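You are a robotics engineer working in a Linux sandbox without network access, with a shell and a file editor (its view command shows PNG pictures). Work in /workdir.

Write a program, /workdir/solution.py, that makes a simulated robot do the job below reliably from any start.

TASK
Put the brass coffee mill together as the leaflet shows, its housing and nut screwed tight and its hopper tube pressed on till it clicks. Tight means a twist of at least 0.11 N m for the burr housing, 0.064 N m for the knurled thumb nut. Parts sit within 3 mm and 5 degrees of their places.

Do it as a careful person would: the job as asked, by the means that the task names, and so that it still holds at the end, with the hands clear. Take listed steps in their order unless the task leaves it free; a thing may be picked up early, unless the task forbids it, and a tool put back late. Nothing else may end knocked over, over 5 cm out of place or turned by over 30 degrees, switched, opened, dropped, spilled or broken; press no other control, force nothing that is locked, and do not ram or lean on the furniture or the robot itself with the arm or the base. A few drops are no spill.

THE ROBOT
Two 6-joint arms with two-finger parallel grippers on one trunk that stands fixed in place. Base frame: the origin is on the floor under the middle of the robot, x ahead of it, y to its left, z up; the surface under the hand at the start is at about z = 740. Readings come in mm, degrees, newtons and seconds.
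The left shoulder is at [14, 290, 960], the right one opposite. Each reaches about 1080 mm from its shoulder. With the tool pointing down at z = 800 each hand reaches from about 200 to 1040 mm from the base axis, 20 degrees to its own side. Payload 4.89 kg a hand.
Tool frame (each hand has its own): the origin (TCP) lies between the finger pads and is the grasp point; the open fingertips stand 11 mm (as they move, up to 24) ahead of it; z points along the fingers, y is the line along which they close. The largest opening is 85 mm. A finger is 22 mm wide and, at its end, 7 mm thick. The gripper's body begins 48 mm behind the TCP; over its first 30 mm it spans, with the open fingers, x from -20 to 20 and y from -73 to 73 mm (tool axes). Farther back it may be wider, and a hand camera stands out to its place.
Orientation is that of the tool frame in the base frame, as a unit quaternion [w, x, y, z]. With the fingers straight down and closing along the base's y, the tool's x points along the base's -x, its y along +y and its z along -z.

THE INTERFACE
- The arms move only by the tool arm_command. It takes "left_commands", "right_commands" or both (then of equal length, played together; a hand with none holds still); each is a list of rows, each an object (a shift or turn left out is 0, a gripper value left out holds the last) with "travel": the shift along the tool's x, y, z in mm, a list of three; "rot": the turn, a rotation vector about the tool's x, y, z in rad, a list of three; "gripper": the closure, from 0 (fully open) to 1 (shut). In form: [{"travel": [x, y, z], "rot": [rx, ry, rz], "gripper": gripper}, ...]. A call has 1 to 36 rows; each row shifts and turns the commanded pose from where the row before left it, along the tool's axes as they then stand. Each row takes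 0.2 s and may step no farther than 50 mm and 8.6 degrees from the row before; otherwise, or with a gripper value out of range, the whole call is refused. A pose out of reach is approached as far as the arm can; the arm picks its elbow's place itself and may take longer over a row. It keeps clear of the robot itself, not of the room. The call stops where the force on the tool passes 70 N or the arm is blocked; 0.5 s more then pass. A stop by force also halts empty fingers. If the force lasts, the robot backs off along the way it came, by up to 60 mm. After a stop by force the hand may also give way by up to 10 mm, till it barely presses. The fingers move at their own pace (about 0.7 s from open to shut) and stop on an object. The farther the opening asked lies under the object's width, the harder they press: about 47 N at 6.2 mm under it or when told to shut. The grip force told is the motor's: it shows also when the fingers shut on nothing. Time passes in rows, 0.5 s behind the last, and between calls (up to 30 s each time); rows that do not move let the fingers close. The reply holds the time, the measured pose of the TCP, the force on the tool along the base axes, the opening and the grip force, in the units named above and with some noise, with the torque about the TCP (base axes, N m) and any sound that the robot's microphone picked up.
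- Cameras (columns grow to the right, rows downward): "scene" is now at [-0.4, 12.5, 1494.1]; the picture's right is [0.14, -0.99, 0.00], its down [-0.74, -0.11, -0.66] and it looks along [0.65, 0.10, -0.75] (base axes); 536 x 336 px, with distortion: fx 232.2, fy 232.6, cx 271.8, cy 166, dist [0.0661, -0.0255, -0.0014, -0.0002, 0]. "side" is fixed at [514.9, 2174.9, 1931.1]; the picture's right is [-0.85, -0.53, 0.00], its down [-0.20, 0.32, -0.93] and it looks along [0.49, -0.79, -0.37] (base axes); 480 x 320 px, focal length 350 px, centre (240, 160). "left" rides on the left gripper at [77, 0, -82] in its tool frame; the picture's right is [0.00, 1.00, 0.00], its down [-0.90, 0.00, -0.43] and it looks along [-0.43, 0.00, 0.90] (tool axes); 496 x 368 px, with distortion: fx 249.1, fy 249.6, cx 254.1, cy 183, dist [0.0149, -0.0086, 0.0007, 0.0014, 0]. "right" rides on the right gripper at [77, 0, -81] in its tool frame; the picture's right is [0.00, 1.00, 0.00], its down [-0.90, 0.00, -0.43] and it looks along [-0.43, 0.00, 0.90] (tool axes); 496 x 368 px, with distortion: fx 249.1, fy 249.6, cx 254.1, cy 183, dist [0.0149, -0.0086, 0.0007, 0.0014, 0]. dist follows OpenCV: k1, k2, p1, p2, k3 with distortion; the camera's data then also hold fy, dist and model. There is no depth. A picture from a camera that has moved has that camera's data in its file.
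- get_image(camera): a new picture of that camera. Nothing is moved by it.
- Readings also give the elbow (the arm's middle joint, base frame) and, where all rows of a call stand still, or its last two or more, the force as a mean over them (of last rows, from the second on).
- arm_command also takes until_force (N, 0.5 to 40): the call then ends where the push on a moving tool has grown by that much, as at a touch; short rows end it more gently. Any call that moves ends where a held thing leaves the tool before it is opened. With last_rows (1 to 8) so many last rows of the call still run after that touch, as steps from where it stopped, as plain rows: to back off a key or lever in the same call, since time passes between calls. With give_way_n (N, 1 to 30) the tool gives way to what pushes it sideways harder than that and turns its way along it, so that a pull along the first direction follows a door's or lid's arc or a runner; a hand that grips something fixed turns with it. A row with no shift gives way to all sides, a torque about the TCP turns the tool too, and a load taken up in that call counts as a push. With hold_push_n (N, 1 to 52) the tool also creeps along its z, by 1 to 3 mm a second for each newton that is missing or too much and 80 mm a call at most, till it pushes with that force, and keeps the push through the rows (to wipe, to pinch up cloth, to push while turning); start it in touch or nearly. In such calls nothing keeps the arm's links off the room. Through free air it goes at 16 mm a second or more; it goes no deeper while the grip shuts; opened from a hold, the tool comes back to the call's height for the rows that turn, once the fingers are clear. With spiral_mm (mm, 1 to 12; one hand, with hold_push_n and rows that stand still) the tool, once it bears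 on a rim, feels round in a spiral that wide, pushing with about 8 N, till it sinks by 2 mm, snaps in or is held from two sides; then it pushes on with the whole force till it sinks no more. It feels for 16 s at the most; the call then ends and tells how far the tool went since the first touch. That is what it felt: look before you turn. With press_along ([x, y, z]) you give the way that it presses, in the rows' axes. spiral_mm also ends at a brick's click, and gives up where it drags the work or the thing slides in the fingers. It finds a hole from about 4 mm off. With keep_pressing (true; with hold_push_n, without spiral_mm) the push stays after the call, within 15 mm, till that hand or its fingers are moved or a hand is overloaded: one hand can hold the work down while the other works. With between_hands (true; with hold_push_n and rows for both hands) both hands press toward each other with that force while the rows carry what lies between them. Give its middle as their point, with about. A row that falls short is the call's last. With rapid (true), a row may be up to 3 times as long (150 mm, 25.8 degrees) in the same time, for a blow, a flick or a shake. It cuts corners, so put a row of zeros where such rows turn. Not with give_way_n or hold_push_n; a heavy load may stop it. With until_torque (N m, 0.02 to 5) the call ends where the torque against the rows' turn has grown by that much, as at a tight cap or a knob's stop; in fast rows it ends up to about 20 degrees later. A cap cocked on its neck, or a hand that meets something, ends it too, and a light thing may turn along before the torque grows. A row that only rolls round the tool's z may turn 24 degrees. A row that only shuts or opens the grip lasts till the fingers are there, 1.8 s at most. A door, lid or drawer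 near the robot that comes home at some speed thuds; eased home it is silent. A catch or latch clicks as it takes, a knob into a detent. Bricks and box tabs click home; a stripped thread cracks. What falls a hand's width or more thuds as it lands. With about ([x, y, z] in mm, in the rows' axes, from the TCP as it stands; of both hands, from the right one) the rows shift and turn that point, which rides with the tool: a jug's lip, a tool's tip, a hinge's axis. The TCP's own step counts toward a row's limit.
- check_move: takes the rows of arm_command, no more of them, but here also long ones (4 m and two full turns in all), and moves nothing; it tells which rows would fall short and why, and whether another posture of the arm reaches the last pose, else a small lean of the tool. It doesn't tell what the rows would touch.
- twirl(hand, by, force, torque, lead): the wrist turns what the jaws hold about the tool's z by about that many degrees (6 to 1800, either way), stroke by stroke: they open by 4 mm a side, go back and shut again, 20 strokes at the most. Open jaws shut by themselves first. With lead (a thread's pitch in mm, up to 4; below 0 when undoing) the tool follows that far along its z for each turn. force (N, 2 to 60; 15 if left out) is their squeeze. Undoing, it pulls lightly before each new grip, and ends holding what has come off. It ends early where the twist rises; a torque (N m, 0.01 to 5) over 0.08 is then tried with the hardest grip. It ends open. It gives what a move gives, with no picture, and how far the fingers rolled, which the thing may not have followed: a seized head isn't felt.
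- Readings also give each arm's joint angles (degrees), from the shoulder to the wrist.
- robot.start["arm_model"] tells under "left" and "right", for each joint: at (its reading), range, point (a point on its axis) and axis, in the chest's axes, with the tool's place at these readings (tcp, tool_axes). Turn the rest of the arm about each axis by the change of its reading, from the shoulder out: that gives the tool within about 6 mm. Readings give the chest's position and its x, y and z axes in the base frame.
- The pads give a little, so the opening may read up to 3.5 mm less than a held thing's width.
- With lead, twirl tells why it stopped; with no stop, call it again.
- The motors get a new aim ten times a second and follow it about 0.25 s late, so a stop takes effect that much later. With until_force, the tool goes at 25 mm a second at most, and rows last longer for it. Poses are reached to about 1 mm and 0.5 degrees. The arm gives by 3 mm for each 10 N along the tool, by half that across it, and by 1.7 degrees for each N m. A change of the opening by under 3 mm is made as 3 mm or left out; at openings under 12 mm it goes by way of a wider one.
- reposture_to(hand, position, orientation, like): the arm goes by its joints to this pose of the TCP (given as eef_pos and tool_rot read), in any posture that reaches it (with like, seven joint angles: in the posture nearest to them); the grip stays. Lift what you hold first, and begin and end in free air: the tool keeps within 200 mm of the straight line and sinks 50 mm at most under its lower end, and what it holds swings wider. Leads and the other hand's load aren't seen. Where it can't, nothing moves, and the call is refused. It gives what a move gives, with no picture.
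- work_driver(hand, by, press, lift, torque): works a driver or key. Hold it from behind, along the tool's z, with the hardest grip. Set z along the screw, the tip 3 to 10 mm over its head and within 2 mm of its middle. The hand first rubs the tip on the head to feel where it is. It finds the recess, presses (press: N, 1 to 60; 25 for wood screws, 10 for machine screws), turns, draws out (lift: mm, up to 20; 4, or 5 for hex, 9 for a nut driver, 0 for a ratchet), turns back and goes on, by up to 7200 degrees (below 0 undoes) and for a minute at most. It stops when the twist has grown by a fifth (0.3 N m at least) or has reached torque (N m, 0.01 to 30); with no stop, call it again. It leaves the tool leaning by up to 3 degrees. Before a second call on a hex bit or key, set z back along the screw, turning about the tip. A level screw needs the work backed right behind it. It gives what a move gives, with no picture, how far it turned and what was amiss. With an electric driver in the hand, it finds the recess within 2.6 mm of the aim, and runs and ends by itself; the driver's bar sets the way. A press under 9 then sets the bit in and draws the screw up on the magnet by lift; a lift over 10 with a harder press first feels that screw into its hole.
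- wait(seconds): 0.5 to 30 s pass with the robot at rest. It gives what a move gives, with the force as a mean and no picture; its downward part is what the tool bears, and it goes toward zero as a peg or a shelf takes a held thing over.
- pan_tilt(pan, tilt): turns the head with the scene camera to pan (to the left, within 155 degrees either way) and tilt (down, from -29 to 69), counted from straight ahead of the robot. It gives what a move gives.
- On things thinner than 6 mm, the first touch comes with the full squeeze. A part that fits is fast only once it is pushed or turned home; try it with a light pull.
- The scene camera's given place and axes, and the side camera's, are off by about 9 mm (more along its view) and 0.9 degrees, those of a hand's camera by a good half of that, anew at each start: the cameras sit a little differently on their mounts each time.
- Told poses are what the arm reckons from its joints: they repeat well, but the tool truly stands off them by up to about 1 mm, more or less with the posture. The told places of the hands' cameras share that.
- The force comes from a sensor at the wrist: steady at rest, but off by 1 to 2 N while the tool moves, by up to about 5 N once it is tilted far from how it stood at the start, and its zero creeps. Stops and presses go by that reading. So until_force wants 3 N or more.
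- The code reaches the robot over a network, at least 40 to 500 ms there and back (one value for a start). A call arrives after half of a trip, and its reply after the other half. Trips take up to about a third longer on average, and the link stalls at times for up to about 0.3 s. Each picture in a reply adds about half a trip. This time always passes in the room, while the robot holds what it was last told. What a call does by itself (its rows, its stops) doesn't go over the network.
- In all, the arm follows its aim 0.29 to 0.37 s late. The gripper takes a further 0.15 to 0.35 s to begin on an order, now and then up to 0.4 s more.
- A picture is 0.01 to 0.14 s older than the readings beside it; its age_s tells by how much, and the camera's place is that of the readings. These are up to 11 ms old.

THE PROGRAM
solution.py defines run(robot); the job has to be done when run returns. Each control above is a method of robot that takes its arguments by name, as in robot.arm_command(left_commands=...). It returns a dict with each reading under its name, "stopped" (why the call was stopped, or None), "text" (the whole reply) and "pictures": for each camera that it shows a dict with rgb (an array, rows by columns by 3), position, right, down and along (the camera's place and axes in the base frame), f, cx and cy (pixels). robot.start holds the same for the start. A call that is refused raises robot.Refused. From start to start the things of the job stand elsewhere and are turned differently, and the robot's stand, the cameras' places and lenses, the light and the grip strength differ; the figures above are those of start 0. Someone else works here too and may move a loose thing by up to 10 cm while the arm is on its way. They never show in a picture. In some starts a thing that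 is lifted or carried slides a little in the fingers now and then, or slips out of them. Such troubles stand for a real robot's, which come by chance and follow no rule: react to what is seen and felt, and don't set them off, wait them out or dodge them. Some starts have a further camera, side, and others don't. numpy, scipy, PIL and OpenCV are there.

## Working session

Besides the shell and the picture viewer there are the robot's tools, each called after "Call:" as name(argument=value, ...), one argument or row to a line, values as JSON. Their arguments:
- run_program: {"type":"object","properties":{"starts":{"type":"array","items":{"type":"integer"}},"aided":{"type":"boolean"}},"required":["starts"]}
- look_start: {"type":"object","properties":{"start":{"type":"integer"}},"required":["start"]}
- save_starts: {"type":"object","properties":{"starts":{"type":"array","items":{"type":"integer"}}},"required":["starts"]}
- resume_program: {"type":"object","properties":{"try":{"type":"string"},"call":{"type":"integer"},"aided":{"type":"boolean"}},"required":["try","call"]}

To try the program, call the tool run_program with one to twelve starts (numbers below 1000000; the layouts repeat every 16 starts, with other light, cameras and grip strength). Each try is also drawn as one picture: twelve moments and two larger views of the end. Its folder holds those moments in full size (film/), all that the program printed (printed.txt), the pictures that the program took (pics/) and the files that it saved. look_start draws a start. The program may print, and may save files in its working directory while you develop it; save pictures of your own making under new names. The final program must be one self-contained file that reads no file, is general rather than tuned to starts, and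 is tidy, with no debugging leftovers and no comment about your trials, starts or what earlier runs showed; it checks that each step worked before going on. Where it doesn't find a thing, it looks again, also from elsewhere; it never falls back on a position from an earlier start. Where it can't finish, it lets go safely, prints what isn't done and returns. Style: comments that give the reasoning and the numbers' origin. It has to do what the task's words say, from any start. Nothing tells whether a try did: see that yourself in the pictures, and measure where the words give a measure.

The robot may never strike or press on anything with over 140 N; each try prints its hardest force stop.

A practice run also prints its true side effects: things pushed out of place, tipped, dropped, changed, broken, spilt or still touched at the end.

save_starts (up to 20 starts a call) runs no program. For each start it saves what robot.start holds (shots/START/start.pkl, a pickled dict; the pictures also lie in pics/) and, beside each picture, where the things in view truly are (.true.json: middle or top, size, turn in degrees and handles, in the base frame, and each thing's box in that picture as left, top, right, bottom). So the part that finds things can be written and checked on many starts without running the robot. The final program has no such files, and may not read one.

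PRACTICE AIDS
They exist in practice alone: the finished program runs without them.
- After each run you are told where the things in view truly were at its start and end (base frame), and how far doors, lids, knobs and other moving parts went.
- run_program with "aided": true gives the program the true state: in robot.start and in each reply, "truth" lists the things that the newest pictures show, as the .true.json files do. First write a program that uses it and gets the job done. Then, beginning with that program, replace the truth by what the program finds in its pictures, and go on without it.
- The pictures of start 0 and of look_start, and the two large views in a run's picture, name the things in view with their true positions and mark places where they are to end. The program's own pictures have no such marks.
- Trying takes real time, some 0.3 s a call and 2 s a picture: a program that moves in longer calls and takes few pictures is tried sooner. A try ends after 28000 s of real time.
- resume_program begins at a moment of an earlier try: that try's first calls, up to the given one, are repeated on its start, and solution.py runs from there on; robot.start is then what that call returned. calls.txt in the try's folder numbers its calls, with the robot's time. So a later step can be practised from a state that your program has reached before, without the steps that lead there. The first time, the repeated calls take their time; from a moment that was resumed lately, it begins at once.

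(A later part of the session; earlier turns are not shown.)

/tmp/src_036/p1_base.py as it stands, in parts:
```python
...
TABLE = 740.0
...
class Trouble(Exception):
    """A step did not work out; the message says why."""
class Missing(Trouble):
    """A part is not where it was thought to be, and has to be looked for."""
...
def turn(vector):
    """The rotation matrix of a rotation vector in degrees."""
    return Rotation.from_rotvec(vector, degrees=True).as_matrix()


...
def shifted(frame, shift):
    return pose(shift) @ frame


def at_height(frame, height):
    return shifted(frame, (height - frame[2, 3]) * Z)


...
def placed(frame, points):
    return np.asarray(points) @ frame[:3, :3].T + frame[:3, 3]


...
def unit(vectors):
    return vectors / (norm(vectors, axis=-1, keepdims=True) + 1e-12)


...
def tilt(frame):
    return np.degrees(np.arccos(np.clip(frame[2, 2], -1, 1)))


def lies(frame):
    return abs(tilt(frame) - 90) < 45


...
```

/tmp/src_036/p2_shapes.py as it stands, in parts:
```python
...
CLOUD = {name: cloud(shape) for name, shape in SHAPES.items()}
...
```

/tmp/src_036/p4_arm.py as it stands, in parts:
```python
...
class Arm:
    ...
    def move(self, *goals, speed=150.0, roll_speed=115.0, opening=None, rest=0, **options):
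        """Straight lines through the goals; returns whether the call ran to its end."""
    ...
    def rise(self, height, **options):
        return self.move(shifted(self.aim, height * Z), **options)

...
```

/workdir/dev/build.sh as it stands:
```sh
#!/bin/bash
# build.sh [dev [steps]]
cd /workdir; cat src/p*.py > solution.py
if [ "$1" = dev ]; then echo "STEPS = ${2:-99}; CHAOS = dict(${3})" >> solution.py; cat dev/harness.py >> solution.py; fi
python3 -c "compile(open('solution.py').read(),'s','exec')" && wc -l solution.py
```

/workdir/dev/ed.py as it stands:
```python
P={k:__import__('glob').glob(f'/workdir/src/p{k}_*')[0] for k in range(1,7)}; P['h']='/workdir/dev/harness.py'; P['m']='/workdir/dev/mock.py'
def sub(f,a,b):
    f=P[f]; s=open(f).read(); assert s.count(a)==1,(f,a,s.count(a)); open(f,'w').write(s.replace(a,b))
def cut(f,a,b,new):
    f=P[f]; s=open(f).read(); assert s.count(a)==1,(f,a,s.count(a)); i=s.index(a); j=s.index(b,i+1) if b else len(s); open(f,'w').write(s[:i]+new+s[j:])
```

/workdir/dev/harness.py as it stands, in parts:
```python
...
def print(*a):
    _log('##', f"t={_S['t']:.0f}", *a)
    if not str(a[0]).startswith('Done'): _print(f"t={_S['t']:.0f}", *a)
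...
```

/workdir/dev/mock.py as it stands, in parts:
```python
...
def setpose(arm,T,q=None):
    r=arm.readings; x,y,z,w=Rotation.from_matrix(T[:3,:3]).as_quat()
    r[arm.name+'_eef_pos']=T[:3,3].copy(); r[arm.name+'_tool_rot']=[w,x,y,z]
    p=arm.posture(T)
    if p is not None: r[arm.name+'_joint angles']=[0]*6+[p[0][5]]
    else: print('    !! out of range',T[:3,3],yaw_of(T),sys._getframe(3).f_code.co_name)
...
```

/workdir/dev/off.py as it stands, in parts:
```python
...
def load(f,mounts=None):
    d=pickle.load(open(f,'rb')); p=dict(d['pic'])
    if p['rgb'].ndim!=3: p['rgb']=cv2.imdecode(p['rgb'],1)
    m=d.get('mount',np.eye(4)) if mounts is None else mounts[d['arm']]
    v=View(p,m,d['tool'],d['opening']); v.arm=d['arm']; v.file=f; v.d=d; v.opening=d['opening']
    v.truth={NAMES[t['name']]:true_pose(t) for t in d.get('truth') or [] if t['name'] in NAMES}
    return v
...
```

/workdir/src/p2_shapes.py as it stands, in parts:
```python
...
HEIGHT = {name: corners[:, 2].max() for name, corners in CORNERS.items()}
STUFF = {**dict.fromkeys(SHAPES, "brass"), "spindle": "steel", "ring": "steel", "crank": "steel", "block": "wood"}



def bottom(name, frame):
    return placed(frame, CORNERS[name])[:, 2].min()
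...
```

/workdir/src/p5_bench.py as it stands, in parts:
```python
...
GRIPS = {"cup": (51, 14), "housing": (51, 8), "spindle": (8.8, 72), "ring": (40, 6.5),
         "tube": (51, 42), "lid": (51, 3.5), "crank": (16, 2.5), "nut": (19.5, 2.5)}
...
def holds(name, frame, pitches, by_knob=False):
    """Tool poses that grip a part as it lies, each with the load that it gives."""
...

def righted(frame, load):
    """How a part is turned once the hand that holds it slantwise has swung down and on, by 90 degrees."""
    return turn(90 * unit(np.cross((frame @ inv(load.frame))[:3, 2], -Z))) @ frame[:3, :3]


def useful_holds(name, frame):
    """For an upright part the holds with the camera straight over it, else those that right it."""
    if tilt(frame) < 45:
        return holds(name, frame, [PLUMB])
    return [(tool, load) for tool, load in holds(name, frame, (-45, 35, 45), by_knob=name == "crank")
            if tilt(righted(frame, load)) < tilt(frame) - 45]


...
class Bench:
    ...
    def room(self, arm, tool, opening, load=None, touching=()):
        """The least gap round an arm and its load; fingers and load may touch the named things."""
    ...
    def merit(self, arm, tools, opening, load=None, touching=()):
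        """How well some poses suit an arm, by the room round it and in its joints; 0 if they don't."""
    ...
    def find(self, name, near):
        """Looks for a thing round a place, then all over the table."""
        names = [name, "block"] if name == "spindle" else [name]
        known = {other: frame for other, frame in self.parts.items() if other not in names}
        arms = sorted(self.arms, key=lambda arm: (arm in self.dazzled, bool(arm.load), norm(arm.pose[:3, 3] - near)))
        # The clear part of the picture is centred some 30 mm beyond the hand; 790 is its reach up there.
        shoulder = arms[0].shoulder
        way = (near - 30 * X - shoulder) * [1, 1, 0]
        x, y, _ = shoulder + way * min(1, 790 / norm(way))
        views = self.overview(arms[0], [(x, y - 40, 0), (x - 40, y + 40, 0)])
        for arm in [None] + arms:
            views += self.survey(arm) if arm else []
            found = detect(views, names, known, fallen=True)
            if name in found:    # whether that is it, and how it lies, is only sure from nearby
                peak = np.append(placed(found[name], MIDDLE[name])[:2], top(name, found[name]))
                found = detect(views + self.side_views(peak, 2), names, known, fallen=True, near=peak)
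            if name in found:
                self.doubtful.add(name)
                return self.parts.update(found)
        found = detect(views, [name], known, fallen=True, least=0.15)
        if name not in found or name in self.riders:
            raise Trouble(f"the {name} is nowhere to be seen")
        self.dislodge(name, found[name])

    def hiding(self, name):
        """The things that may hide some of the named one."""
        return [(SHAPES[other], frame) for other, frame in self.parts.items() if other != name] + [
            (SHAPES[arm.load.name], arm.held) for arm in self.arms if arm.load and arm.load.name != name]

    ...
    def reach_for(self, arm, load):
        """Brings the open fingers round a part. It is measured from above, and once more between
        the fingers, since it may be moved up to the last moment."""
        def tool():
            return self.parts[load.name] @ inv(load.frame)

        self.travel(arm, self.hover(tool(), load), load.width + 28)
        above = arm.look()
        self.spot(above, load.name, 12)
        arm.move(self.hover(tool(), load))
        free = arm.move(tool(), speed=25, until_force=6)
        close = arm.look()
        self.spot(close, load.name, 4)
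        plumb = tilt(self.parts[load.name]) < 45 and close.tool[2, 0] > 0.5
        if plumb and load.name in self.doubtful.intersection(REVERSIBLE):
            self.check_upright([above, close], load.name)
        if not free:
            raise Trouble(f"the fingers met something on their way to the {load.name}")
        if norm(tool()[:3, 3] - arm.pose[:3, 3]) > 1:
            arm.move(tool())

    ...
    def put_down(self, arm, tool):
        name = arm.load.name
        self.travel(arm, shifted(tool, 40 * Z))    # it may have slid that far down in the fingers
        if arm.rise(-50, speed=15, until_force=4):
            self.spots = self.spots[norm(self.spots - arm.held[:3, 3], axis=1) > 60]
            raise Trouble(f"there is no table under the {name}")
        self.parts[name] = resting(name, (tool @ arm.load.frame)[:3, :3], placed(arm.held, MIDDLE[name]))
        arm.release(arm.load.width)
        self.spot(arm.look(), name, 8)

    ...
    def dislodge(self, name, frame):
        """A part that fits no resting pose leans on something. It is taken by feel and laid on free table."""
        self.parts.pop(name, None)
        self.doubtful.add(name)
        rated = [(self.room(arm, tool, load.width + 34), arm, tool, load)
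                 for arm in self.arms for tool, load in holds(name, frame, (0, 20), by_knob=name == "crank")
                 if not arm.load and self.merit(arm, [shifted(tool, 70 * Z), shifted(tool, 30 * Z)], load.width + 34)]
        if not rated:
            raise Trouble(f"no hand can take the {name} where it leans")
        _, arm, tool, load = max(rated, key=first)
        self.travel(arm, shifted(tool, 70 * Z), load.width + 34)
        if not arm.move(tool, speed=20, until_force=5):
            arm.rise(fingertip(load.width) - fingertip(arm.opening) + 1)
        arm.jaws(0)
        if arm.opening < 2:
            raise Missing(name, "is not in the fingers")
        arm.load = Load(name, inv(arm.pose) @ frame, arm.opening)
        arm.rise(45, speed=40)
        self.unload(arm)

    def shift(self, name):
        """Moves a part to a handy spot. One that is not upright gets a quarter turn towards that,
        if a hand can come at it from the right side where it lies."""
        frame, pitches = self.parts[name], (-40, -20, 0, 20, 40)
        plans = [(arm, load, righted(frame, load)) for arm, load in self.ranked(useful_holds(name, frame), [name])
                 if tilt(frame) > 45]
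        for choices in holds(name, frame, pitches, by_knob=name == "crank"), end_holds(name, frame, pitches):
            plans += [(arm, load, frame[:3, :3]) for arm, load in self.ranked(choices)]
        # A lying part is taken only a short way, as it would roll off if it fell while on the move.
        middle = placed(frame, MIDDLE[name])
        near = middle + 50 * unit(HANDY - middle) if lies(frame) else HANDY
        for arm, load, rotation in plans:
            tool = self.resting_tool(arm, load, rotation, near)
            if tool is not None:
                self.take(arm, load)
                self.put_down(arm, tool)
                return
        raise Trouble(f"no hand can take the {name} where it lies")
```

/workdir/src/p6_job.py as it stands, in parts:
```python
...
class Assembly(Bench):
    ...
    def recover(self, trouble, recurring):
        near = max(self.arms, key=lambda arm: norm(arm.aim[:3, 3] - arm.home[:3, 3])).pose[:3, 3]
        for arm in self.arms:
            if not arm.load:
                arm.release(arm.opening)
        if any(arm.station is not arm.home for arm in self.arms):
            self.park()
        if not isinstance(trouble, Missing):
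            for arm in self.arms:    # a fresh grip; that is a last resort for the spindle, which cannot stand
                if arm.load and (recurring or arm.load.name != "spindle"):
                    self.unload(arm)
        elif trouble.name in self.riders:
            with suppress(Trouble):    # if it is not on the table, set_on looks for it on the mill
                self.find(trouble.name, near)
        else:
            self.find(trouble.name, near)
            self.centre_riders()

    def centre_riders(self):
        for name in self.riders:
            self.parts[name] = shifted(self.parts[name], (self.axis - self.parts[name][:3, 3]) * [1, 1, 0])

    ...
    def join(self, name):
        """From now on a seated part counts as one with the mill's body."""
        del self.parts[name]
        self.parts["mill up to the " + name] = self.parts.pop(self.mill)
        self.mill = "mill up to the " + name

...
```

```bash
cd /workdir && cat > /tmp/e.py <<'EOF'
exec(open('/workdir/dev/ed.py').read())
sub(5,"""        if arm.rise(-50, speed=15, until_force=4):
""","""        if arm.move(at_height(tool, TABLE + 15), speed=15, until_force=4):    # the fingertips touch before that
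""")
cut(5,"def righted(frame, load):","def useful_holds",'''def righted(frame, load):
    """How a part is turned once the hand that holds it slantwise has swung down and on, by 90 degrees.
    A lid on its dome is turned further, as it would topple back from its narrow rim."""
    angle = 110 if load.name == "lid" and tilt(frame) > 135 else 90
    return turn(angle * unit(np.cross((frame @ inv(load.frame))[:3, 2], -Z))) @ frame[:3, :3]


''')
sub(5,"""        if name not in found or name in self.riders:
""","""        if name not in found or not self.leans(name, found[name]):
""")
sub(5,"""    def hiding(self, name):
""",'''    def leans(self, name, frame):
        """Whether a loose part is so near to another thing that it may rest against it."""
        if name not in GRIPS or name in self.riders or (name == "spindle" and not lies(frame)):
            return False
        return any(cdist(placed(frame, CLOUD[name]), placed(where, CLOUD[other])).min() < 10
                   for other, where in self.parts.items() if other != name)

    def hiding(self, name):
''')
sub(5,"""            raise Trouble(f"the fingers met something on their way to the {load.name}")
""","""            raise Missing(load.name, "does not come between the fingers")
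""")
sub(5,"""        raise Trouble(f"no hand can take the {name} where it lies")""","""        self.dislodge(name, frame)""")
sub(5,"""        rated = [(self.room(arm, tool, load.width + 34), arm, tool, load)
                 for arm in self.arms for tool, load in holds(name, frame, (0, 20), by_knob=name == "crank")
                 if not arm.load and self.merit(arm, [shifted(tool, 70 * Z), shifted(tool, 30 * Z)], load.width + 34)]
        if not rated:
            raise Trouble(f"no hand can take the {name} where it leans")
""","""        choices = holds(name, frame, (0, 20)) + holds(name, frame, (0, 20), by_knob=True) * (name == "crank")
        if name == "spindle":    # its shaft can be taken anywhere
            choices = [(shifted(tool, along * frame[:3, 2]), load) for tool, load in choices for along in (-20, 0, 35)]
        rated = [(self.room(arm, tool, load.width + 34), arm, tool, load) for arm in self.arms for tool, load in choices
                 if not arm.load and self.merit(arm, [shifted(tool, 70 * Z), shifted(tool, 30 * Z)], load.width + 34)]
        if not rated:
            raise Trouble(f"no hand can take the {name} where it lies")
""")
sub(6,"""            self.find(trouble.name, near)
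            self.centre_riders()
""","""            self.find(trouble.name, near)
            self.centre_riders()
            if recurring and trouble.name != self.mill and self.leans(trouble.name, self.parts[trouble.name]):
                self.dislodge(trouble.name, self.parts[trouble.name])
""")
sub(2,'''"block": "wood"}



def bottom''','''"block": "wood"}


def bottom''')
EOF
python3 /tmp/e.py && cat dev/mock.py | head -70
```

```text
# kinematic mock: runs the whole job's planning on true layouts (optionally with parts moved)
exec(open('/workdir/dev/off.py').read())
import json, time
def layout(s):
    T={}
    for d in glob.glob('/workdir/shots/*'):
        if int(d.split('/')[-1])%16==s:
            for f in glob.glob(d+'/pics/*.true.json'):
                for t in json.load(open(f))['things']: T[t['name']]=t
    return {NAMES[n]:true_pose(t) for n,t in T.items() if n in NAMES}
CLOCK=[0]
def setpose(arm,T,q=None):
    r=arm.readings; x,y,z,w=Rotation.from_matrix(T[:3,:3]).as_quat()
    r[arm.name+'_eef_pos']=T[:3,3].copy(); r[arm.name+'_tool_rot']=[w,x,y,z]
    p=arm.posture(T)
    if p is not None: r[arm.name+'_joint angles']=[0]*6+[p[0][5]]
    else: print('    !! out of range',T[:3,3],yaw_of(T),sys._getframe(3).f_code.co_name)
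def call(self,control,**a):
    rows=a[self.name+'_commands']; CLOCK[0]+=len(rows)*.2+.9; setpose(self,self.aim); self.stopped=None
    if 'gripper' in rows[0]: self.readings[self.name+'_grip_width']=85.2*(1-rows[0]['gripper'])
    if 'until_torque' in a or sys._getframe(3).f_code.co_name=='put_down' and 'until_force' in a: self.stopped='x'
Arm.call=call; Arm.look=lambda s:type('V',(),{'told':np.eye(4),'tool':s.pose}); Arm.bear=lambda s,*a:setattr(s,'heard','snap')
def cl(s):
    if s.load: s.readings[s.name+'_grip_width']=s.load.width
Arm.check_load=cl
for n in dir(Assembly):
    if n.startswith('spot'): setattr(Assembly,n,lambda s,*a,**k:s.parts.get(s.mill,np.eye(4))[:3,3])
Assembly.check_upright=lambda *a:None
Assembly.sits=lambda s,n,h:s.side_views(s.axis+(h+HEIGHT[n]/2-10)*Z,1)
_v=Assembly.views_of_load
def _w(s,a):
    V=_v(s,a)
    if a.load.name=='spindle': print([int(wrapped(yaw_of(v.tool)-yaw_of(a.aim))) for v in V[:-1]],end=' ')
    return V
Assembly.views_of_load=_w
def trial(s,rng=None):
    class R: start=pickle.load(open(f'/workdir/shots/{s}/start.pkl','rb')); Refused=OSError
    A=Assembly(R); P=layout(s); P['block']=shifted(P['spindle'],-5*Z)
    xy=np.array([placed(T,MIDDLE[n]) for n,T in P.items()]); front,back=xy[:,0].min()-5,xy[:,0].max()+100
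    msg=''
    if rng is not None:
        n=rng.choice([k for k in P if k not in('spindle','block')])
        for _ in range(99):
            T=shifted(P[n],rng.uniform(60,100)*direction(rng.uniform(0,360))); c=placed(T,MIDDLE[n])
            if front<c[0]<back-50 and min(cdist(placed(T,CLOUD[n]),placed(F,CLOUD[k])).min() for k,F in P.items() if k!=n)>20: P[n]=T; msg=f'{n}->{c[:2]}'; break
    def explore():
        A.park(); nv=[len(A.survey(a)) for a in A.arms]; A.parts=Parts(P); assert nv==[4,4],nv
        A.walls=np.array([(back,y,1005) for y in np.arange(-210,211,10.)+xy[:,1].mean()])
        A.spots=np.array([(x,y,740.) for x in np.arange(front,back-60,10) for y in range(-400,500,10)])
    A.explore=explore; CLOCK[0]=0; t=time.time(); sh=[]; o=A.shift; A.shift=lambda n,*a:(sh.append(n),o(n,*a))[1]
    try:
        for st in A.steps(): st[1](*st[2:])
        A.park(); res='ok'
    except Trouble as e: res=f'FAIL {st[0]}: {e}'
    if res!='ok' or rng is None: print(s,msg,res,A.parts.get(A.mill,np.eye(4))[:2,3],sh,f'{CLOCK[0]:.0f}s cpu {time.time()-t:.0f}',flush=True)
    return A
if __name__=='__main__':
    for s in (map(int,sys.argv[2:]) if sys.argv[2:] else range(16)):
        for k in range(max(1,int(sys.argv[1]))): trial(s,np.random.default_rng(s*100+k) if int(sys.argv[1]) else None)
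```

```bash
cd /workdir && dev/build.sh && (timeout 550 python3 dev/mock.py 0 0 1 2 3 4 5 6 7 > /tmp/m1.txt 2>&1 & timeout 550 python3 dev/mock.py 0 8 9 10 11 12 13 14 15 > /tmp/m2.txt 2>&1; wait); cat /tmp/m1.txt /tmp/m2.txt | cut -c1-150; dev/build.sh dev; rm -rf /tmp/src_037; cp -r src /tmp/src_037
```

```text
1818 solution.py
0  FAIL stand the cup within reach: there is no table under the cup [0. 0.] ['cup'] 57s cpu 1
1  FAIL stand the cup within reach: there is no table under the cup [0. 0.] ['cup'] 59s cpu 1
2  FAIL stand the cup within reach: there is no table under the cup [0. 0.] ['cup'] 55s cpu 1
3  FAIL stand the cup within reach: there is no table under the cup [0. 0.] ['cup'] 52s cpu 1
4  FAIL stand the cup within reach: there is no table under the cup [0. 0.] ['cup'] 62s cpu 1
[-104, 31, -14] 5  FAIL press the hopper tube on: there is no table under the tube [ 625. -144.] ['tube'] 214s cpu 8
6  FAIL stand the cup within reach: there is no table under the cup [0. 0.] ['cup'] 53s cpu 1
7  FAIL stand the cup within reach: there is no table under the cup [0. 0.] ['cup'] 59s cpu 2
[47, -42, 2] 8  FAIL press the hopper tube on: there is no table under the tube [627. 138.] ['tube'] 220s cpu 9
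9  FAIL stand the cup within reach: there is no table under the cup [0. 0.] ['cup'] 64s cpu 2
10  FAIL stand the cup within reach: there is no table under the cup [0. 0.] ['cup'] 53s cpu 2
11  FAIL stand the cup within reach: there is no table under the cup [0. 0.] ['cup'] 59s cpu 1
12  FAIL stand the cup within reach: there is no table under the cup [0. 0.] ['cup'] 53s cpu 1
13  FAIL stand the cup within reach: there is no table under the cup [0. 0.] ['cup'] 61s cpu 2
14  FAIL stand the cup within reach: there is no table under the cup [0. 0.] ['cup'] 51s cpu 1
15  FAIL stand the cup within reach: there is no table under the cup [0. 0.] ['cup'] 64s cpu 2
1910 solution.py
```

```bash
cd /workdir && python3 - <<'EOF'
exec(open('/workdir/dev/ed.py').read())
sub('m',"""    if 'until_torque' in a or sys._getframe(3).f_code.co_name=='put_down' and 'until_force' in a: self.stopped='x'
""","""    if 'until_torque' in a: self.stopped='x'
    if sys._getframe(2).f_code.co_name=='put_down' and 'until_force' in a: self.stopped='x'; self.aim=sys._getframe(2).f_locals['tool']; setpose(self,self.aim)
""")
EOF
dev/build.sh && (timeout 550 python3 dev/mock.py 0 0 1 2 3 4 5 6 7 > /tmp/m1.txt 2>&1 & timeout 550 python3 dev/mock.py 0 8 9 10 11 12 13 14 15 > /tmp/m2.txt 2>&1; wait); cat /tmp/m1.txt /tmp/m2.txt | grep -c ' ok '; grep -h -e FAIL -e '!!' /tmp/m1.txt /tmp/m2.txt | cut -c1-150; dev/build.sh dev
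```

```text
1818 solution.py
16
1910 solution.py
```

Call:
run_program(
  starts=[200,201,202,203,204,205,206,207,208,209,210,211],
)

```text
start 200: the program ran to its end; ended at 666 s after 314 calls; force stops 0; side effects: none; picture: runs/037_start200/film.png
truly, at the start (base frame, mm): mill cup middle [627.0, 138.0, 762.0], turned -147.0 degrees; burr spindle middle [659.0, -31.0, 813.0], turned -117.0 degrees; ring burr middle [528.0, -56.0, 752.0], turned 120.0 degrees; domed lid middle [750.0, 133.0, 750.0], turned 141.0 degrees; mill crank middle [732.0, -210.0, 756.0], turned -124.0 degrees; burr housing middle [704.0, 406.0, 756.0], turned 176.0 degrees; hopper tube middle [601.0, 359.0, 765.0], turned -160.0 degrees; knurled thumb nut middle [821.0, 202.0, 746.0], turned 157.0 degrees; spindle block middle [659.0, -31.0, 749.0], turned -117.0 degrees
truly, at the end (base frame, mm): mill cup middle [626.0, 140.0, 762.0], turned -144.0 degrees; ring burr middle [626.0, 140.0, 807.0], turned 45.0 degrees; domed lid middle [626.0, 140.0, 881.0], turned 171.0 degrees; mill crank middle [592.0, 125.0, 907.0], turned -155.0 degrees; burr housing middle [626.0, 140.0, 793.0], turned -120.0 degrees; hopper tube middle [626.0, 140.0, 839.0], turned -75.0 degrees; knurled thumb nut middle [625.0, 140.0, 912.0], turned -26.0 degrees
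t=666 end cpu 55 calls 313

start 201: the program ran to its end; ended at 766 s after 381 calls; force stops 0; side effects: none; picture: runs/037_start201/film.png
truly, at the start (base frame, mm): mill cup middle [643.0, 277.0, 762.0], turned 131.0 degrees; burr spindle middle [729.0, 135.0, 813.0], turned -100.0 degrees; ring burr middle [634.0, 140.0, 752.0], turned -176.0 degrees; domed lid middle [516.0, 318.0, 750.0], turned -148.0 degrees; mill crank middle [775.0, 243.0, 756.0], turned 17.0 degrees; burr housing middle [678.0, 543.0, 756.0], turned -73.0 degrees; hopper tube middle [671.0, 406.0, 765.0], turned 81.0 degrees; knurled thumb nut middle [553.0, 155.0, 746.0], turned 94.0 degrees; spindle block middle [729.0, 135.0, 749.0], turned -100.0 degrees
truly, at the end (base frame, mm): mill cup middle [634.0, 1.0, 762.0], turned 79.0 degrees; domed lid middle [634.0, 0.0, 881.0], turned -71.0 degrees; mill crank middle [598.0, -7.0, 907.0], turned -169.0 degrees; burr housing middle [634.0, 1.0, 793.0], turned 135.0 degrees; hopper tube middle [634.0, 1.0, 839.0], turned -75.0 degrees; knurled thumb nut middle [634.0, 0.0, 912.0], turned 64.0 degrees
t=69 Trying again: the cup is not in the fingers.
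t=442 Trying again: the lid is not in the fingers.
t=766 end cpu 71 calls 380

start 202: the program ran to its end; ended at 923 s after 374 calls; force stops 0; side effects: none; picture: runs/037_start202/film.png
truly, at the start (base frame, mm): mill cup middle [704.0, 115.0, 762.0], turned -47.0 degrees; burr spindle middle [664.0, -49.0, 813.0], turned -74.0 degrees; ring burr middle [798.0, 106.0, 752.0], turned 114.0 degrees; domed lid middle [868.0, 236.0, 750.0], turned 139.0 degrees; mill crank middle [563.0, -153.0, 756.0], turned -53.0 degrees; burr housing middle [899.0, 139.0, 756.0], turned 129.0 degrees; hopper tube middle [668.0, 249.0, 765.0], turned -70.0 degrees; knurled thumb nut middle [630.0, 96.0, 746.0], turned 2.0 degrees; spindle block middle [664.0, -49.0, 749.0], turned -74.0 degrees
truly, at the end (base frame, mm): mill cup middle [569.0, 41.0, 762.0], turned -58.0 degrees; burr spindle middle [569.0, 40.0, 847.0], turned -169.0 degrees; ring burr middle [569.0, 41.0, 807.0], turned 4.0 degrees; domed lid middle [569.0, 40.0, 881.0], turned 33.0 degrees; mill crank middle [533.0, 33.0, 907.0], turned -169.0 degrees; burr housing middle [569.0, 41.0, 793.0], turned -90.0 degrees; hopper tube middle [569.0, 41.0, 839.0], turned 76.0 degrees; knurled thumb nut middle [569.0, 40.0, 912.0], turned -57.0 degrees
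t=114 Trying again: the housing is not in the fingers.
t=146 Trying again: the housing is not where it was.
t=922 end cpu 71 calls 373

start 203: the program ran to its end; ended at 782 s after 387 calls; force stops 0; side effects: none; picture: runs/037_start203/film.png
truly, at the start (base frame, mm): mill cup middle [722.0, 293.0, 762.0], turned -77.0 degrees; burr spindle middle [855.0, -143.0, 813.0], turned -61.0 degrees; ring burr middle [790.0, -52.0, 752.0], turned 23.0 degrees; domed lid middle [886.0, 54.0, 750.0], turned -118.0 degrees; mill crank middle [639.0, -152.0, 756.0], turned -52.0 degrees; burr housing middle [832.0, 169.0, 756.0], turned 73.0 degrees; hopper tube middle [683.0, -20.0, 765.0], turned 114.0 degrees; knurled thumb nut middle [788.0, 30.0, 746.0], turned -150.0 degrees
truly, at the end (base frame, mm): mill cup middle [618.0, 62.0, 762.0], turned -136.0 degrees; domed lid middle [619.0, 62.0, 881.0], turned -57.0 degrees; mill crank middle [609.0, 27.0, 907.0], turned -105.0 degrees; burr housing middle [618.0, 62.0, 793.0], turned -97.0 degrees; hopper tube middle [618.0, 62.0, 839.0], turned -51.0 degrees; knurled thumb nut middle [618.0, 61.0, 912.0], turned 174.0 degrees
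t=96 Trying again: the housing is not in the fingers.
t=558 Trying again: the nut is not where it was.
t=782 end cpu 67 calls 386

start 204: the program ran to its end; ended at 892 s after 407 calls; force stops 0; side effects: none; picture: runs/037_start204/film.png
truly, at the start (base frame, mm): mill cup middle [674.0, 195.0, 762.0], turned -1.0 degrees; burr spindle middle [756.0, -66.0, 813.0], turned -123.0 degrees; ring burr middle [563.0, -187.0, 752.0], turned -134.0 degrees; domed lid middle [612.0, -44.0, 750.0], turned 53.0 degrees; mill crank middle [831.0, -205.0, 756.0], turned -165.0 degrees; burr housing middle [710.0, 296.0, 756.0], turned 62.0 degrees; hopper tube middle [783.0, 127.0, 765.0], turned 17.0 degrees; knurled thumb nut middle [736.0, -366.0, 746.0], turned 14.0 degrees; spindle block middle [756.0, -66.0, 749.0], turned -123.0 degrees
truly, at the end (base frame, mm): mill cup middle [660.0, 31.0, 762.0], turned -4.0 degrees; burr spindle middle [660.0, 31.0, 847.0], turned 107.0 degrees; ring burr middle [660.0, 31.0, 807.0], turned 179.0 degrees; domed lid middle [660.0, 31.0, 881.0], turned -8.0 degrees; mill crank middle [625.0, 20.0, 907.0], turned -163.0 degrees; burr housing middle [660.0, 31.0, 793.0], turned -150.0 degrees; hopper tube middle [660.0, 31.0, 839.0], turned -88.0 degrees; knurled thumb nut middle [659.0, 30.0, 912.0], turned 76.0 degrees
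t=386 Trying again: the tube is not where it was.
t=892 end cpu 66 calls 406

start 205: the program ran to its end; ended at 823 s after 423 calls; force stops 0; side effects: none; picture: runs/037_start205/film.png
truly, at the start (base frame, mm): mill cup middle [797.0, 163.0, 762.0], turned 80.0 degrees; burr spindle middle [810.0, -191.0, 813.0], turned -73.0 degrees; ring burr middle [599.0, -57.0, 752.0], turned -105.0 degrees; domed lid middle [572.0, 148.0, 750.0], turned 108.0 degrees; mill crank middle [538.0, -406.0, 756.0], turned -103.0 degrees; burr housing middle [761.0, -35.0, 756.0], turned -42.0 degrees; hopper tube middle [611.0, 34.0, 765.0], turned -131.0 degrees; knurled thumb nut middle [837.0, -267.0, 746.0], turned 172.0 degrees; spindle block middle [810.0, -191.0, 749.0], turned -73.0 degrees
truly, at the end (base frame, mm): mill cup middle [680.0, -78.0, 762.0], turned 123.0 degrees; burr spindle middle [680.0, -78.0, 847.0], turned -88.0 degrees; ring burr middle [680.0, -78.0, 807.0], turned -61.0 degrees; domed lid middle [680.0, -78.0, 881.0], turned -151.0 degrees; mill crank middle [643.0, -80.0, 907.0], turned -178.0 degrees; burr housing middle [680.0, -78.0, 793.0], turned -59.0 degrees; hopper tube middle [680.0, -78.0, 839.0], turned 140.0 degrees; knurled thumb nut middle [679.0, -78.0, 912.0], turned 11.0 degrees
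t=87 Trying again: the housing is not in the fingers.
t=520 Trying again: the crank is not in the fingers.
t=823 end cpu 69 calls 422

start 206: the program ran to its end; ended at 799 s after 363 calls; force stops 0; side effects: none; picture: runs/037_start206/film.png
truly, at the start (base frame, mm): mill cup middle [780.0, 32.0, 762.0], turned 124.0 degrees; burr spindle middle [925.0, 21.0, 813.0], turned -50.0 degrees; ring burr middle [693.0, -92.0, 752.0], turned -104.0 degrees; domed lid middle [872.0, 388.0, 750.0], turned 94.0 degrees; mill crank middle [921.0, -212.0, 756.0], turned 65.0 degrees; burr housing middle [705.0, 304.0, 756.0], turned -78.0 degrees; hopper tube middle [913.0, 185.0, 765.0], turned -66.0 degrees; knurled thumb nut middle [964.0, 113.0, 746.0], turned -166.0 degrees
truly, at the end (base frame, mm): mill cup middle [689.0, 0.0, 762.0], turned 125.0 degrees; burr spindle middle [689.0, 0.0, 847.0], turned 61.0 degrees; ring burr middle [690.0, 1.0, 807.0], turned -103.0 degrees; domed lid middle [690.0, 0.0, 881.0], turned 63.0 degrees; mill crank middle [672.0, -32.0, 907.0], turned -119.0 degrees; burr housing middle [689.0, 0.0, 793.0], turned 73.0 degrees; hopper tube middle [689.0, 0.0, 839.0], turned 38.0 degrees; knurled thumb nut middle [689.0, -1.0, 912.0], turned -4.0 degrees
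t=799 end cpu 59 calls 362

start 207: the program ran to its end; ended at 726 s after 337 calls; force stops 0; side effects: none; picture: runs/037_start207/film.png
truly, at the start (base frame, mm): mill cup middle [802.0, 173.0, 762.0], turned -159.0 degrees; burr spindle middle [830.0, 30.0, 813.0], turned -103.0 degrees; ring burr middle [650.0, 14.0, 752.0], turned -130.0 degrees; domed lid middle [775.0, 509.0, 750.0], turned 157.0 degrees; mill crank middle [600.0, 219.0, 756.0], turned 56.0 degrees; burr housing middle [848.0, 334.0, 756.0], turned -27.0 degrees; hopper tube middle [689.0, 371.0, 765.0], turned 23.0 degrees; knurled thumb nut middle [950.0, -169.0, 746.0], turned 40.0 degrees; spindle block middle [830.0, 30.0, 749.0], turned -103.0 degrees
truly, at the end (base frame, mm): mill cup middle [620.0, -58.0, 762.0], turned 169.0 degrees; burr spindle middle [619.0, -59.0, 847.0], turned -81.0 degrees; ring burr middle [620.0, -59.0, 807.0], turned -122.0 degrees; domed lid middle [620.0, -59.0, 881.0], turned 125.0 degrees; mill crank middle [583.0, -65.0, 907.0], turned -171.0 degrees; burr housing middle [620.0, -58.0, 793.0], turned -164.0 degrees; hopper tube middle [620.0, -58.0, 839.0], turned -63.0 degrees; knurled thumb nut middle [619.0, -59.0, 912.0], turned -118.0 degrees
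t=725 end cpu 57 calls 336

start 208: the program ran to its end; ended at 808 s after 357 calls; force stops 0; side effects: none; picture: runs/037_start208/film.png
truly, at the start (base frame, mm): mill cup middle [888.0, -241.0, 762.0], turned 6.0 degrees; burr spindle middle [818.0, -107.0, 813.0], turned -99.0 degrees; ring burr middle [609.0, 146.0, 752.0], turned -84.0 degrees; domed lid middle [659.0, 332.0, 750.0], turned 157.0 degrees; mill crank middle [688.0, -244.0, 756.0], turned -55.0 degrees; burr housing middle [836.0, 10.0, 756.0], turned -113.0 degrees; hopper tube middle [602.0, 74.0, 765.0], turned -7.0 degrees; knurled thumb nut middle [565.0, -159.0, 746.0], turned -163.0 degrees
truly, at the end (base frame, mm): mill cup middle [638.0, -21.0, 762.0], turned 17.0 degrees; ring burr middle [638.0, -21.0, 807.0], turned -87.0 degrees; domed lid middle [638.0, -22.0, 881.0], turned -99.0 degrees; mill crank middle [602.0, -26.0, 907.0], turned -174.0 degrees; burr housing middle [638.0, -21.0, 793.0], turned -148.0 degrees; hopper tube middle [638.0, -21.0, 839.0], turned -84.0 degrees; knurled thumb nut middle [638.0, -22.0, 912.0], turned 2.0 degrees
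t=807 end cpu 58 calls 356

start 209: the program ran to its end; ended at 942 s after 388 calls; force stops 0; side effects: none; picture: runs/037_start209/film.png
truly, at the start (base frame, mm): mill cup middle [830.0, 261.0, 762.0], turned 178.0 degrees; burr spindle middle [807.0, -154.0, 813.0], turned -70.0 degrees; ring burr middle [672.0, -62.0, 752.0], turned 77.0 degrees; domed lid middle [762.0, 68.0, 750.0], turned 72.0 degrees; mill crank middle [789.0, -306.0, 756.0], turned -71.0 degrees; burr housing middle [843.0, -50.0, 756.0], turned -63.0 degrees; hopper tube middle [690.0, 222.0, 765.0], turned 138.0 degrees; knurled thumb nut middle [891.0, 104.0, 746.0], turned -115.0 degrees; spindle block middle [807.0, -154.0, 749.0], turned -70.0 degrees
truly, at the end (base frame, mm): mill cup middle [630.0, 12.0, 762.0], turned 115.0 degrees; burr spindle middle [630.0, 12.0, 847.0], turned -169.0 degrees; ring burr middle [630.0, 11.0, 807.0], turned 21.0 degrees; domed lid middle [630.0, 11.0, 881.0], turned 55.0 degrees; mill crank middle [594.0, 4.0, 907.0], turned -169.0 degrees; burr housing middle [630.0, 12.0, 793.0], turned -152.0 degrees; hopper tube middle [630.0, 12.0, 839.0], turned 48.0 degrees; knurled thumb nut middle [629.0, 11.0, 912.0], turned 133.0 degrees
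t=695 Trying again: the crank did not sit right.
t=941 end cpu 94 calls 387

start 210: the program ran to its end; ended at 730 s after 362 calls; force stops 0; side effects: none; picture: runs/037_start210/film.png
truly, at the start (base frame, mm): mill cup middle [852.0, -196.0, 762.0], turned -36.0 degrees; burr spindle middle [684.0, -5.0, 813.0], turned -101.0 degrees; ring burr middle [588.0, 124.0, 752.0], turned 45.0 degrees; domed lid middle [613.0, 450.0, 750.0], turned -66.0 degrees; mill crank middle [810.0, -89.0, 756.0], turned -20.0 degrees; burr housing middle [715.0, 203.0, 756.0], turned 108.0 degrees; hopper tube middle [848.0, 181.0, 765.0], turned -15.0 degrees; knurled thumb nut middle [721.0, 67.0, 746.0], turned -47.0 degrees; spindle block middle [684.0, -5.0, 749.0], turned -101.0 degrees
truly, at the end (base frame, mm): mill cup middle [555.0, 41.0, 762.0], turned -19.0 degrees; burr spindle middle [555.0, 41.0, 847.0], turned 140.0 degrees; ring burr middle [556.0, 40.0, 807.0], turned 44.0 degrees; domed lid middle [555.0, 41.0, 881.0], turned -35.0 degrees; mill crank middle [579.0, 69.0, 907.0], turned 50.0 degrees; burr housing middle [555.0, 41.0, 793.0], turned -159.0 degrees; hopper tube middle [555.0, 41.0, 839.0], turned 22.0 degrees; knurled thumb nut middle [556.0, 42.0, 912.0], turned -72.0 degrees
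t=730 end cpu 65 calls 361

start 211: the program ran to its end; ended at 744 s after 353 calls; force stops 0; side effects: none; picture: runs/037_start211/film.png
truly, at the start (base frame, mm): mill cup middle [815.0, -75.0, 762.0], turned 157.0 degrees; burr spindle middle [957.0, 9.0, 813.0], turned -69.0 degrees; ring burr middle [838.0, 46.0, 752.0], turned 167.0 degrees; domed lid middle [686.0, 90.0, 750.0], turned -143.0 degrees; mill crank middle [905.0, -259.0, 756.0], turned -167.0 degrees; burr housing middle [682.0, 1.0, 756.0], turned 145.0 degrees; hopper tube middle [903.0, 228.0, 765.0], turned 134.0 degrees; knurled thumb nut middle [924.0, 125.0, 746.0], turned 69.0 degrees
truly, at the end (base frame, mm): mill cup middle [678.0, -90.0, 762.0], turned 163.0 degrees; ring burr middle [678.0, -90.0, 807.0], turned -151.0 degrees; domed lid middle [678.0, -91.0, 881.0], turned -114.0 degrees; mill crank middle [642.0, -97.0, 907.0], turned -171.0 degrees; burr housing middle [678.0, -90.0, 793.0], turned 178.0 degrees; hopper tube middle [678.0, -90.0, 839.0], turned 75.0 degrees; knurled thumb nut middle [678.0, -91.0, 912.0], turned -39.0 degrees
t=55 Trying again: the cup is not where it was.
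t=744 end cpu 60 calls 352
```

```bash
cd /workdir && for d in runs/037_*; do echo -n "${d##*start}: "; grep -E "spin<screw.*STOP|HEARD" $d/log.txt | sed -E 's/.*spin<screw.*q7=(-?[0-9]+) w=([0-9]+).*Tz=(-?[0-9.]+) STOP.*/[w\2 q\1 T\3]/; s/.*HEARD (.*)/\1/' | tr '\n' ' '; echo; done
```

```text
200: [w45 q-5 T-0.01] [w45 q-5 T-0.03] snap [w19 q-123 T0.02] [w19 q-112 T0.06] 
201: [w45 q-2 T-0.02] [w45 q-1 T0.0] snap [w19 q-122 T0.0] [w19 q-118 T0.08] 
202: [w44 q10 T-0.01] [w44 q10 T-0.05] snap [w19 q-126 T-0.02] [w19 q-122 T0.04] 
203: [w44 q-3 T-0.03] [w44 q-2 T-0.02] snap [w19 q58 T-0.01] [w19 q68 T0.01] 
204: [w44 q4 T0.01] [w44 q3 T-0.05] snap [w19 q-78 T-0.02] [w19 q-72 T0.08] 
205: [w44 q-0 T-0.03] [w44 q-0 T-0.04] snap [w20 q-99 T0.04] [w20 q-84 T0.08] 
206: [w44 q-2 T0.03] [w44 q-2 T-0.01] snap [w19 q-23 T0.02] [w19 q-14 T0.09] 
207: [w45 q-1 T-0.03] [w45 q-0 T-0.03] snap [w19 q-8 T-0.01] [w19 q4 T0.01] 
208: [w45 q-4 T0.03] [w45 q-6 T-0.03] snap [w19 q-140 T0.04] [w18 q-120 T0.05] 
209: [w44 q-4 T-0.06] [w44 q-4 T-0.02] snap [w19 q-122 T-0.01] [w19 q-111 T0.05] 
210: [w45 q-0 T-0.01] [w45 q-0 T-0.03] snap [w20 q-141 T0.01] [w19 q-107 T0.05] 
211: [w45 q-2 T-0.03] [w45 q-2 T-0.09] snap [w18 q115 T0.02] [w18 q120 T0.06] 
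```

View /workdir/runs/037_start205/film.png

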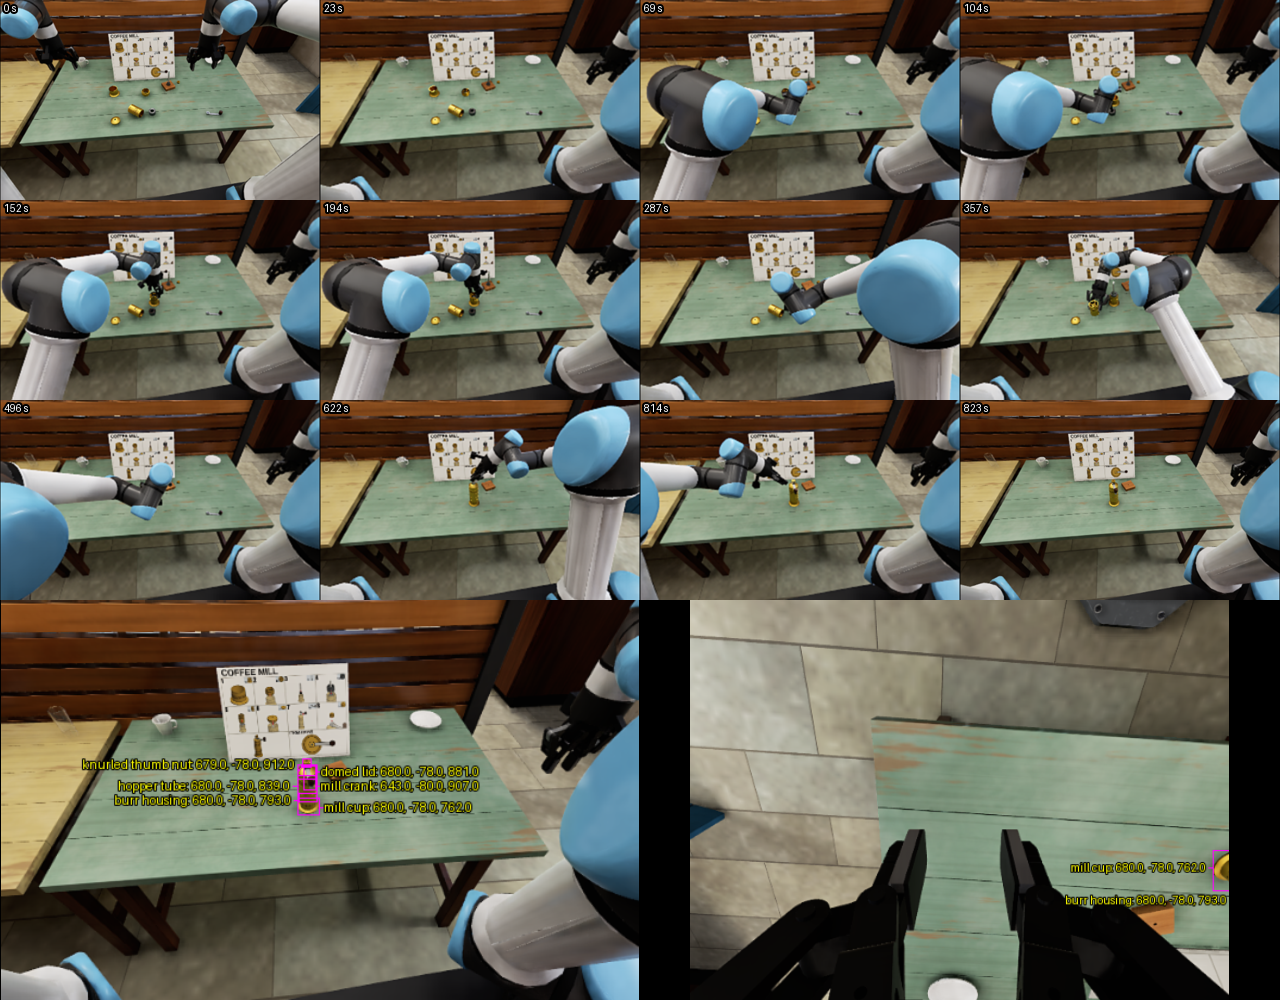

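```bash
cd /workdir && grep -E "<screw|centre_crank" runs/037_start210/log.txt | sed -E 's/daim=\[[^]]*\] //' | cut -c1-210 | awk 'NR>=8 && NR<=19 || NR>48' | tail -32; grep -n -m3 -i "torque" runs/037_start210/calls.txt | cut -c1-300; ls runs/037_start210 | grep -v pkl
```

```text
c72 t=142.0 l jaws<screw n=1 p=[556.   40.3 827.4] yaw=-225.0 q7=-160 w=44.5 g=36.0 F=[ 0.13 -0.26 -0.45] Tz=0.01  
c73 t=143.5 l bear<screw n=4 p=[556.4  40.2 825.5] yaw=-225.0 q7=-160 w=44.5 g=36.4 F=[-3.35  1.67 17.35] Tz=-0.02  
c74 t=144.8 l bear<screw n=3 p=[556.4  40.2 825.5] yaw=-225.0 q7=-160 w=44.5 g=36.1 F=[-1.8   2.59 19.85] Tz=-0.02  
c75 t=146.1 l bear<screw n=3 p=[556.4  40.2 825.5] yaw=-225.0 q7=-160 w=44.5 g=36.1 F=[-2.24  0.15 21.72] Tz=-0.01  
c76 t=149.9 l spin<screw n=16 p=[556.7  40.7 823.9] yaw=-144.7 q7=120 w=44.5 g=36.5 F=[-1.7  2.1 22.8] Tz=0.03  
c80 t=157.5 l spin<screw n=18 p=[555.8  40.7 824.9] yaw=-225.0 q7=-160 w=60.8 g=0.2 F=[-0.08 -0.45 -0.26] Tz=0.01  
c81 t=159.3 l jaws<screw n=1 p=[555.7  40.6 825. ] yaw=-225.0 q7=-160 w=45.2 g=40.9 F=[-0.31 -0.48 -0.37] Tz=0.01  
c82 t=160.8 l bear<screw n=4 p=[555.8  40.5 824.5] yaw=-225.0 q7=-160 w=45.2 g=40.9 F=[-4.86  2.37 19.25] Tz=-0.01  
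c83 t=162.1 l bear<screw n=3 p=[555.8  40.7 824. ] yaw=-225.1 q7=-160 w=45.2 g=41.2 F=[-2.81 -0.17 20.64] Tz=-0.01  
c84 t=163.4 l bear<screw n=3 p=[555.7  40.7 824. ] yaw=-225.0 q7=-160 w=45.2 g=41.1 F=[-0.69 -0.13 20.98] Tz=-0.02  
c85 t=166.1 l spin<screw n=16 p=[555.7  41.  822.9] yaw=-24.6 q7=-0 w=45.2 g=41.2 F=[-0.8 -0.1  0.8] Tz=-0.01 STOP stopped in row 11 (left hand): the torque grew by the amount asked; th 
c86 t=167.6 l bear<screw n=4 p=[555.8  40.9 822.9] yaw=-24.4 q7=-1 w=45.2 g=41.4 F=[-5.08  2.92 20.36] Tz=0.0  
c338 t=671.4 r jaws<screw n=1 p=[556.3  41.7 933.8] yaw=-168.4 q7=-160 w=19.6 g=17.2 F=[ 0.56 -0.01  0.48] Tz=-0.02  
c339 t=676.0 r spin<screw n=16 p=[555.5  41.6 933.2] yaw=-88.2 q7=120 w=19.3 g=17.1 F=[-0.4 -0.9  0.8] Tz=0.03  
c342 t=682.4 r spin<screw n=18 p=[555.9  41.6 933.5] yaw=-168.4 q7=-160 w=35.6 g=0.2 F=[0.22 0.12 0.52] Tz=-0.01  
c343 t=684.3 r jaws<screw n=1 p=[555.9  41.6 933.5] yaw=-168.5 q7=-160 w=19.6 g=17.7 F=[0.12 0.13 0.61] Tz=0.0  
c344 t=685.4 r spin<screw n=16 p=[555.7  42.  933.5] yaw=-187.7 q7=-141 w=20.0 g=17.7 F=[ 0.3 -0.6  0.6] Tz=0.01 STOP stopped in row 3 (right hand): the torque grew by the amount asked; th 
c345 t=690.3 r spin<screw n=23 p=[555.7  42.  933.4] yaw=-221.0 q7=-107 w=19.3 g=17.1 F=[0.2 0.1 0.3] Tz=0.05 STOP stopped in row 18 (right hand): the torque grew by the amount asked; t 
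c347 t=693.0 r jaws<centre_crank n=1 p=[555.7  42.  933.4] yaw=-221.0 q7=-107 w=19.6 g=16.8 F=[ 0.15 -0.05  0.31] Tz=-0.02  
c348 t=694.1 l centre_crank<fit_nut n=2 p=[615.5  88.1 963.4] yaw=-140.9 q7=154 w=0.0 g=27.7 F=[-2.9 -1.  -0.7] Tz=0.06  
c349 t=695.2 l centre_crank<fit_nut n=2 p=[604.7  98.  962.9] yaw=-130.1 q7=147 w=45.2 g=0.0 F=[-2.5 -1.  -0.4] Tz=0.1  
c350 t=697.7 l centre_crank<fit_nut n=9 p=[605.   98.2 918.2] yaw=-129.6 q7=147 w=45.2 g=0.0 F=[-2.3 -0.7  0.1] Tz=0.12  
c351 t=699.2 l jaws<centre_crank n=1 p=[605.   98.2 918.3] yaw=-129.6 q7=147 w=20.3 g=0.1 F=[-2.7  -0.96  0.2 ] Tz=0.16  
c352 t=701.0 l jaws<centre_crank n=1 p=[605.   98.2 918.3] yaw=-129.6 q7=147 w=45.2 g=0.1 F=[-2.71 -0.92  0.16] Tz=0.13  
calls.txt
film
film.png
log.txt
pics
printed.txt
solution.py
```

```bash
cd /workdir && sed -n 343,346p runs/037_start210/calls.txt | cut -c1-200; cat > solution.py <<'EOF'
import numpy as np
def run(robot):
    def yaws():
        T={t['name']:t for t in robot.get_image(camera='right')['truth']}
        return ' '.join(f"{T[n]['yaw']:.0f}" if n in T else '-' for n in ('knurled thumb nut','burr spindle','mill crank','domed lid'))
    out=[f"start {robot.start['right_torque'][2]} {yaws()}"]
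    for k in range(26):
        r=robot.arm_command(right_commands=[{'rot':[0,0,np.radians(3)]}])
        r2=robot.arm_command(right_commands=[{},{}])
        out.append(f"{3*k+3}: {r['right_torque'][2]} {r2['right_torque'][2]} g{r2['right_gripper_force']:.0f} [{yaws()}] {r.get('heard') or ''}")
    print(' | '.join(out)); print([k for k in r2 if 'right' in k])
EOF
```

```text
343 684.3 s arm_command
344 685.4 s arm_command
345 690.3 s arm_command
346 691.6 s arm_command
```

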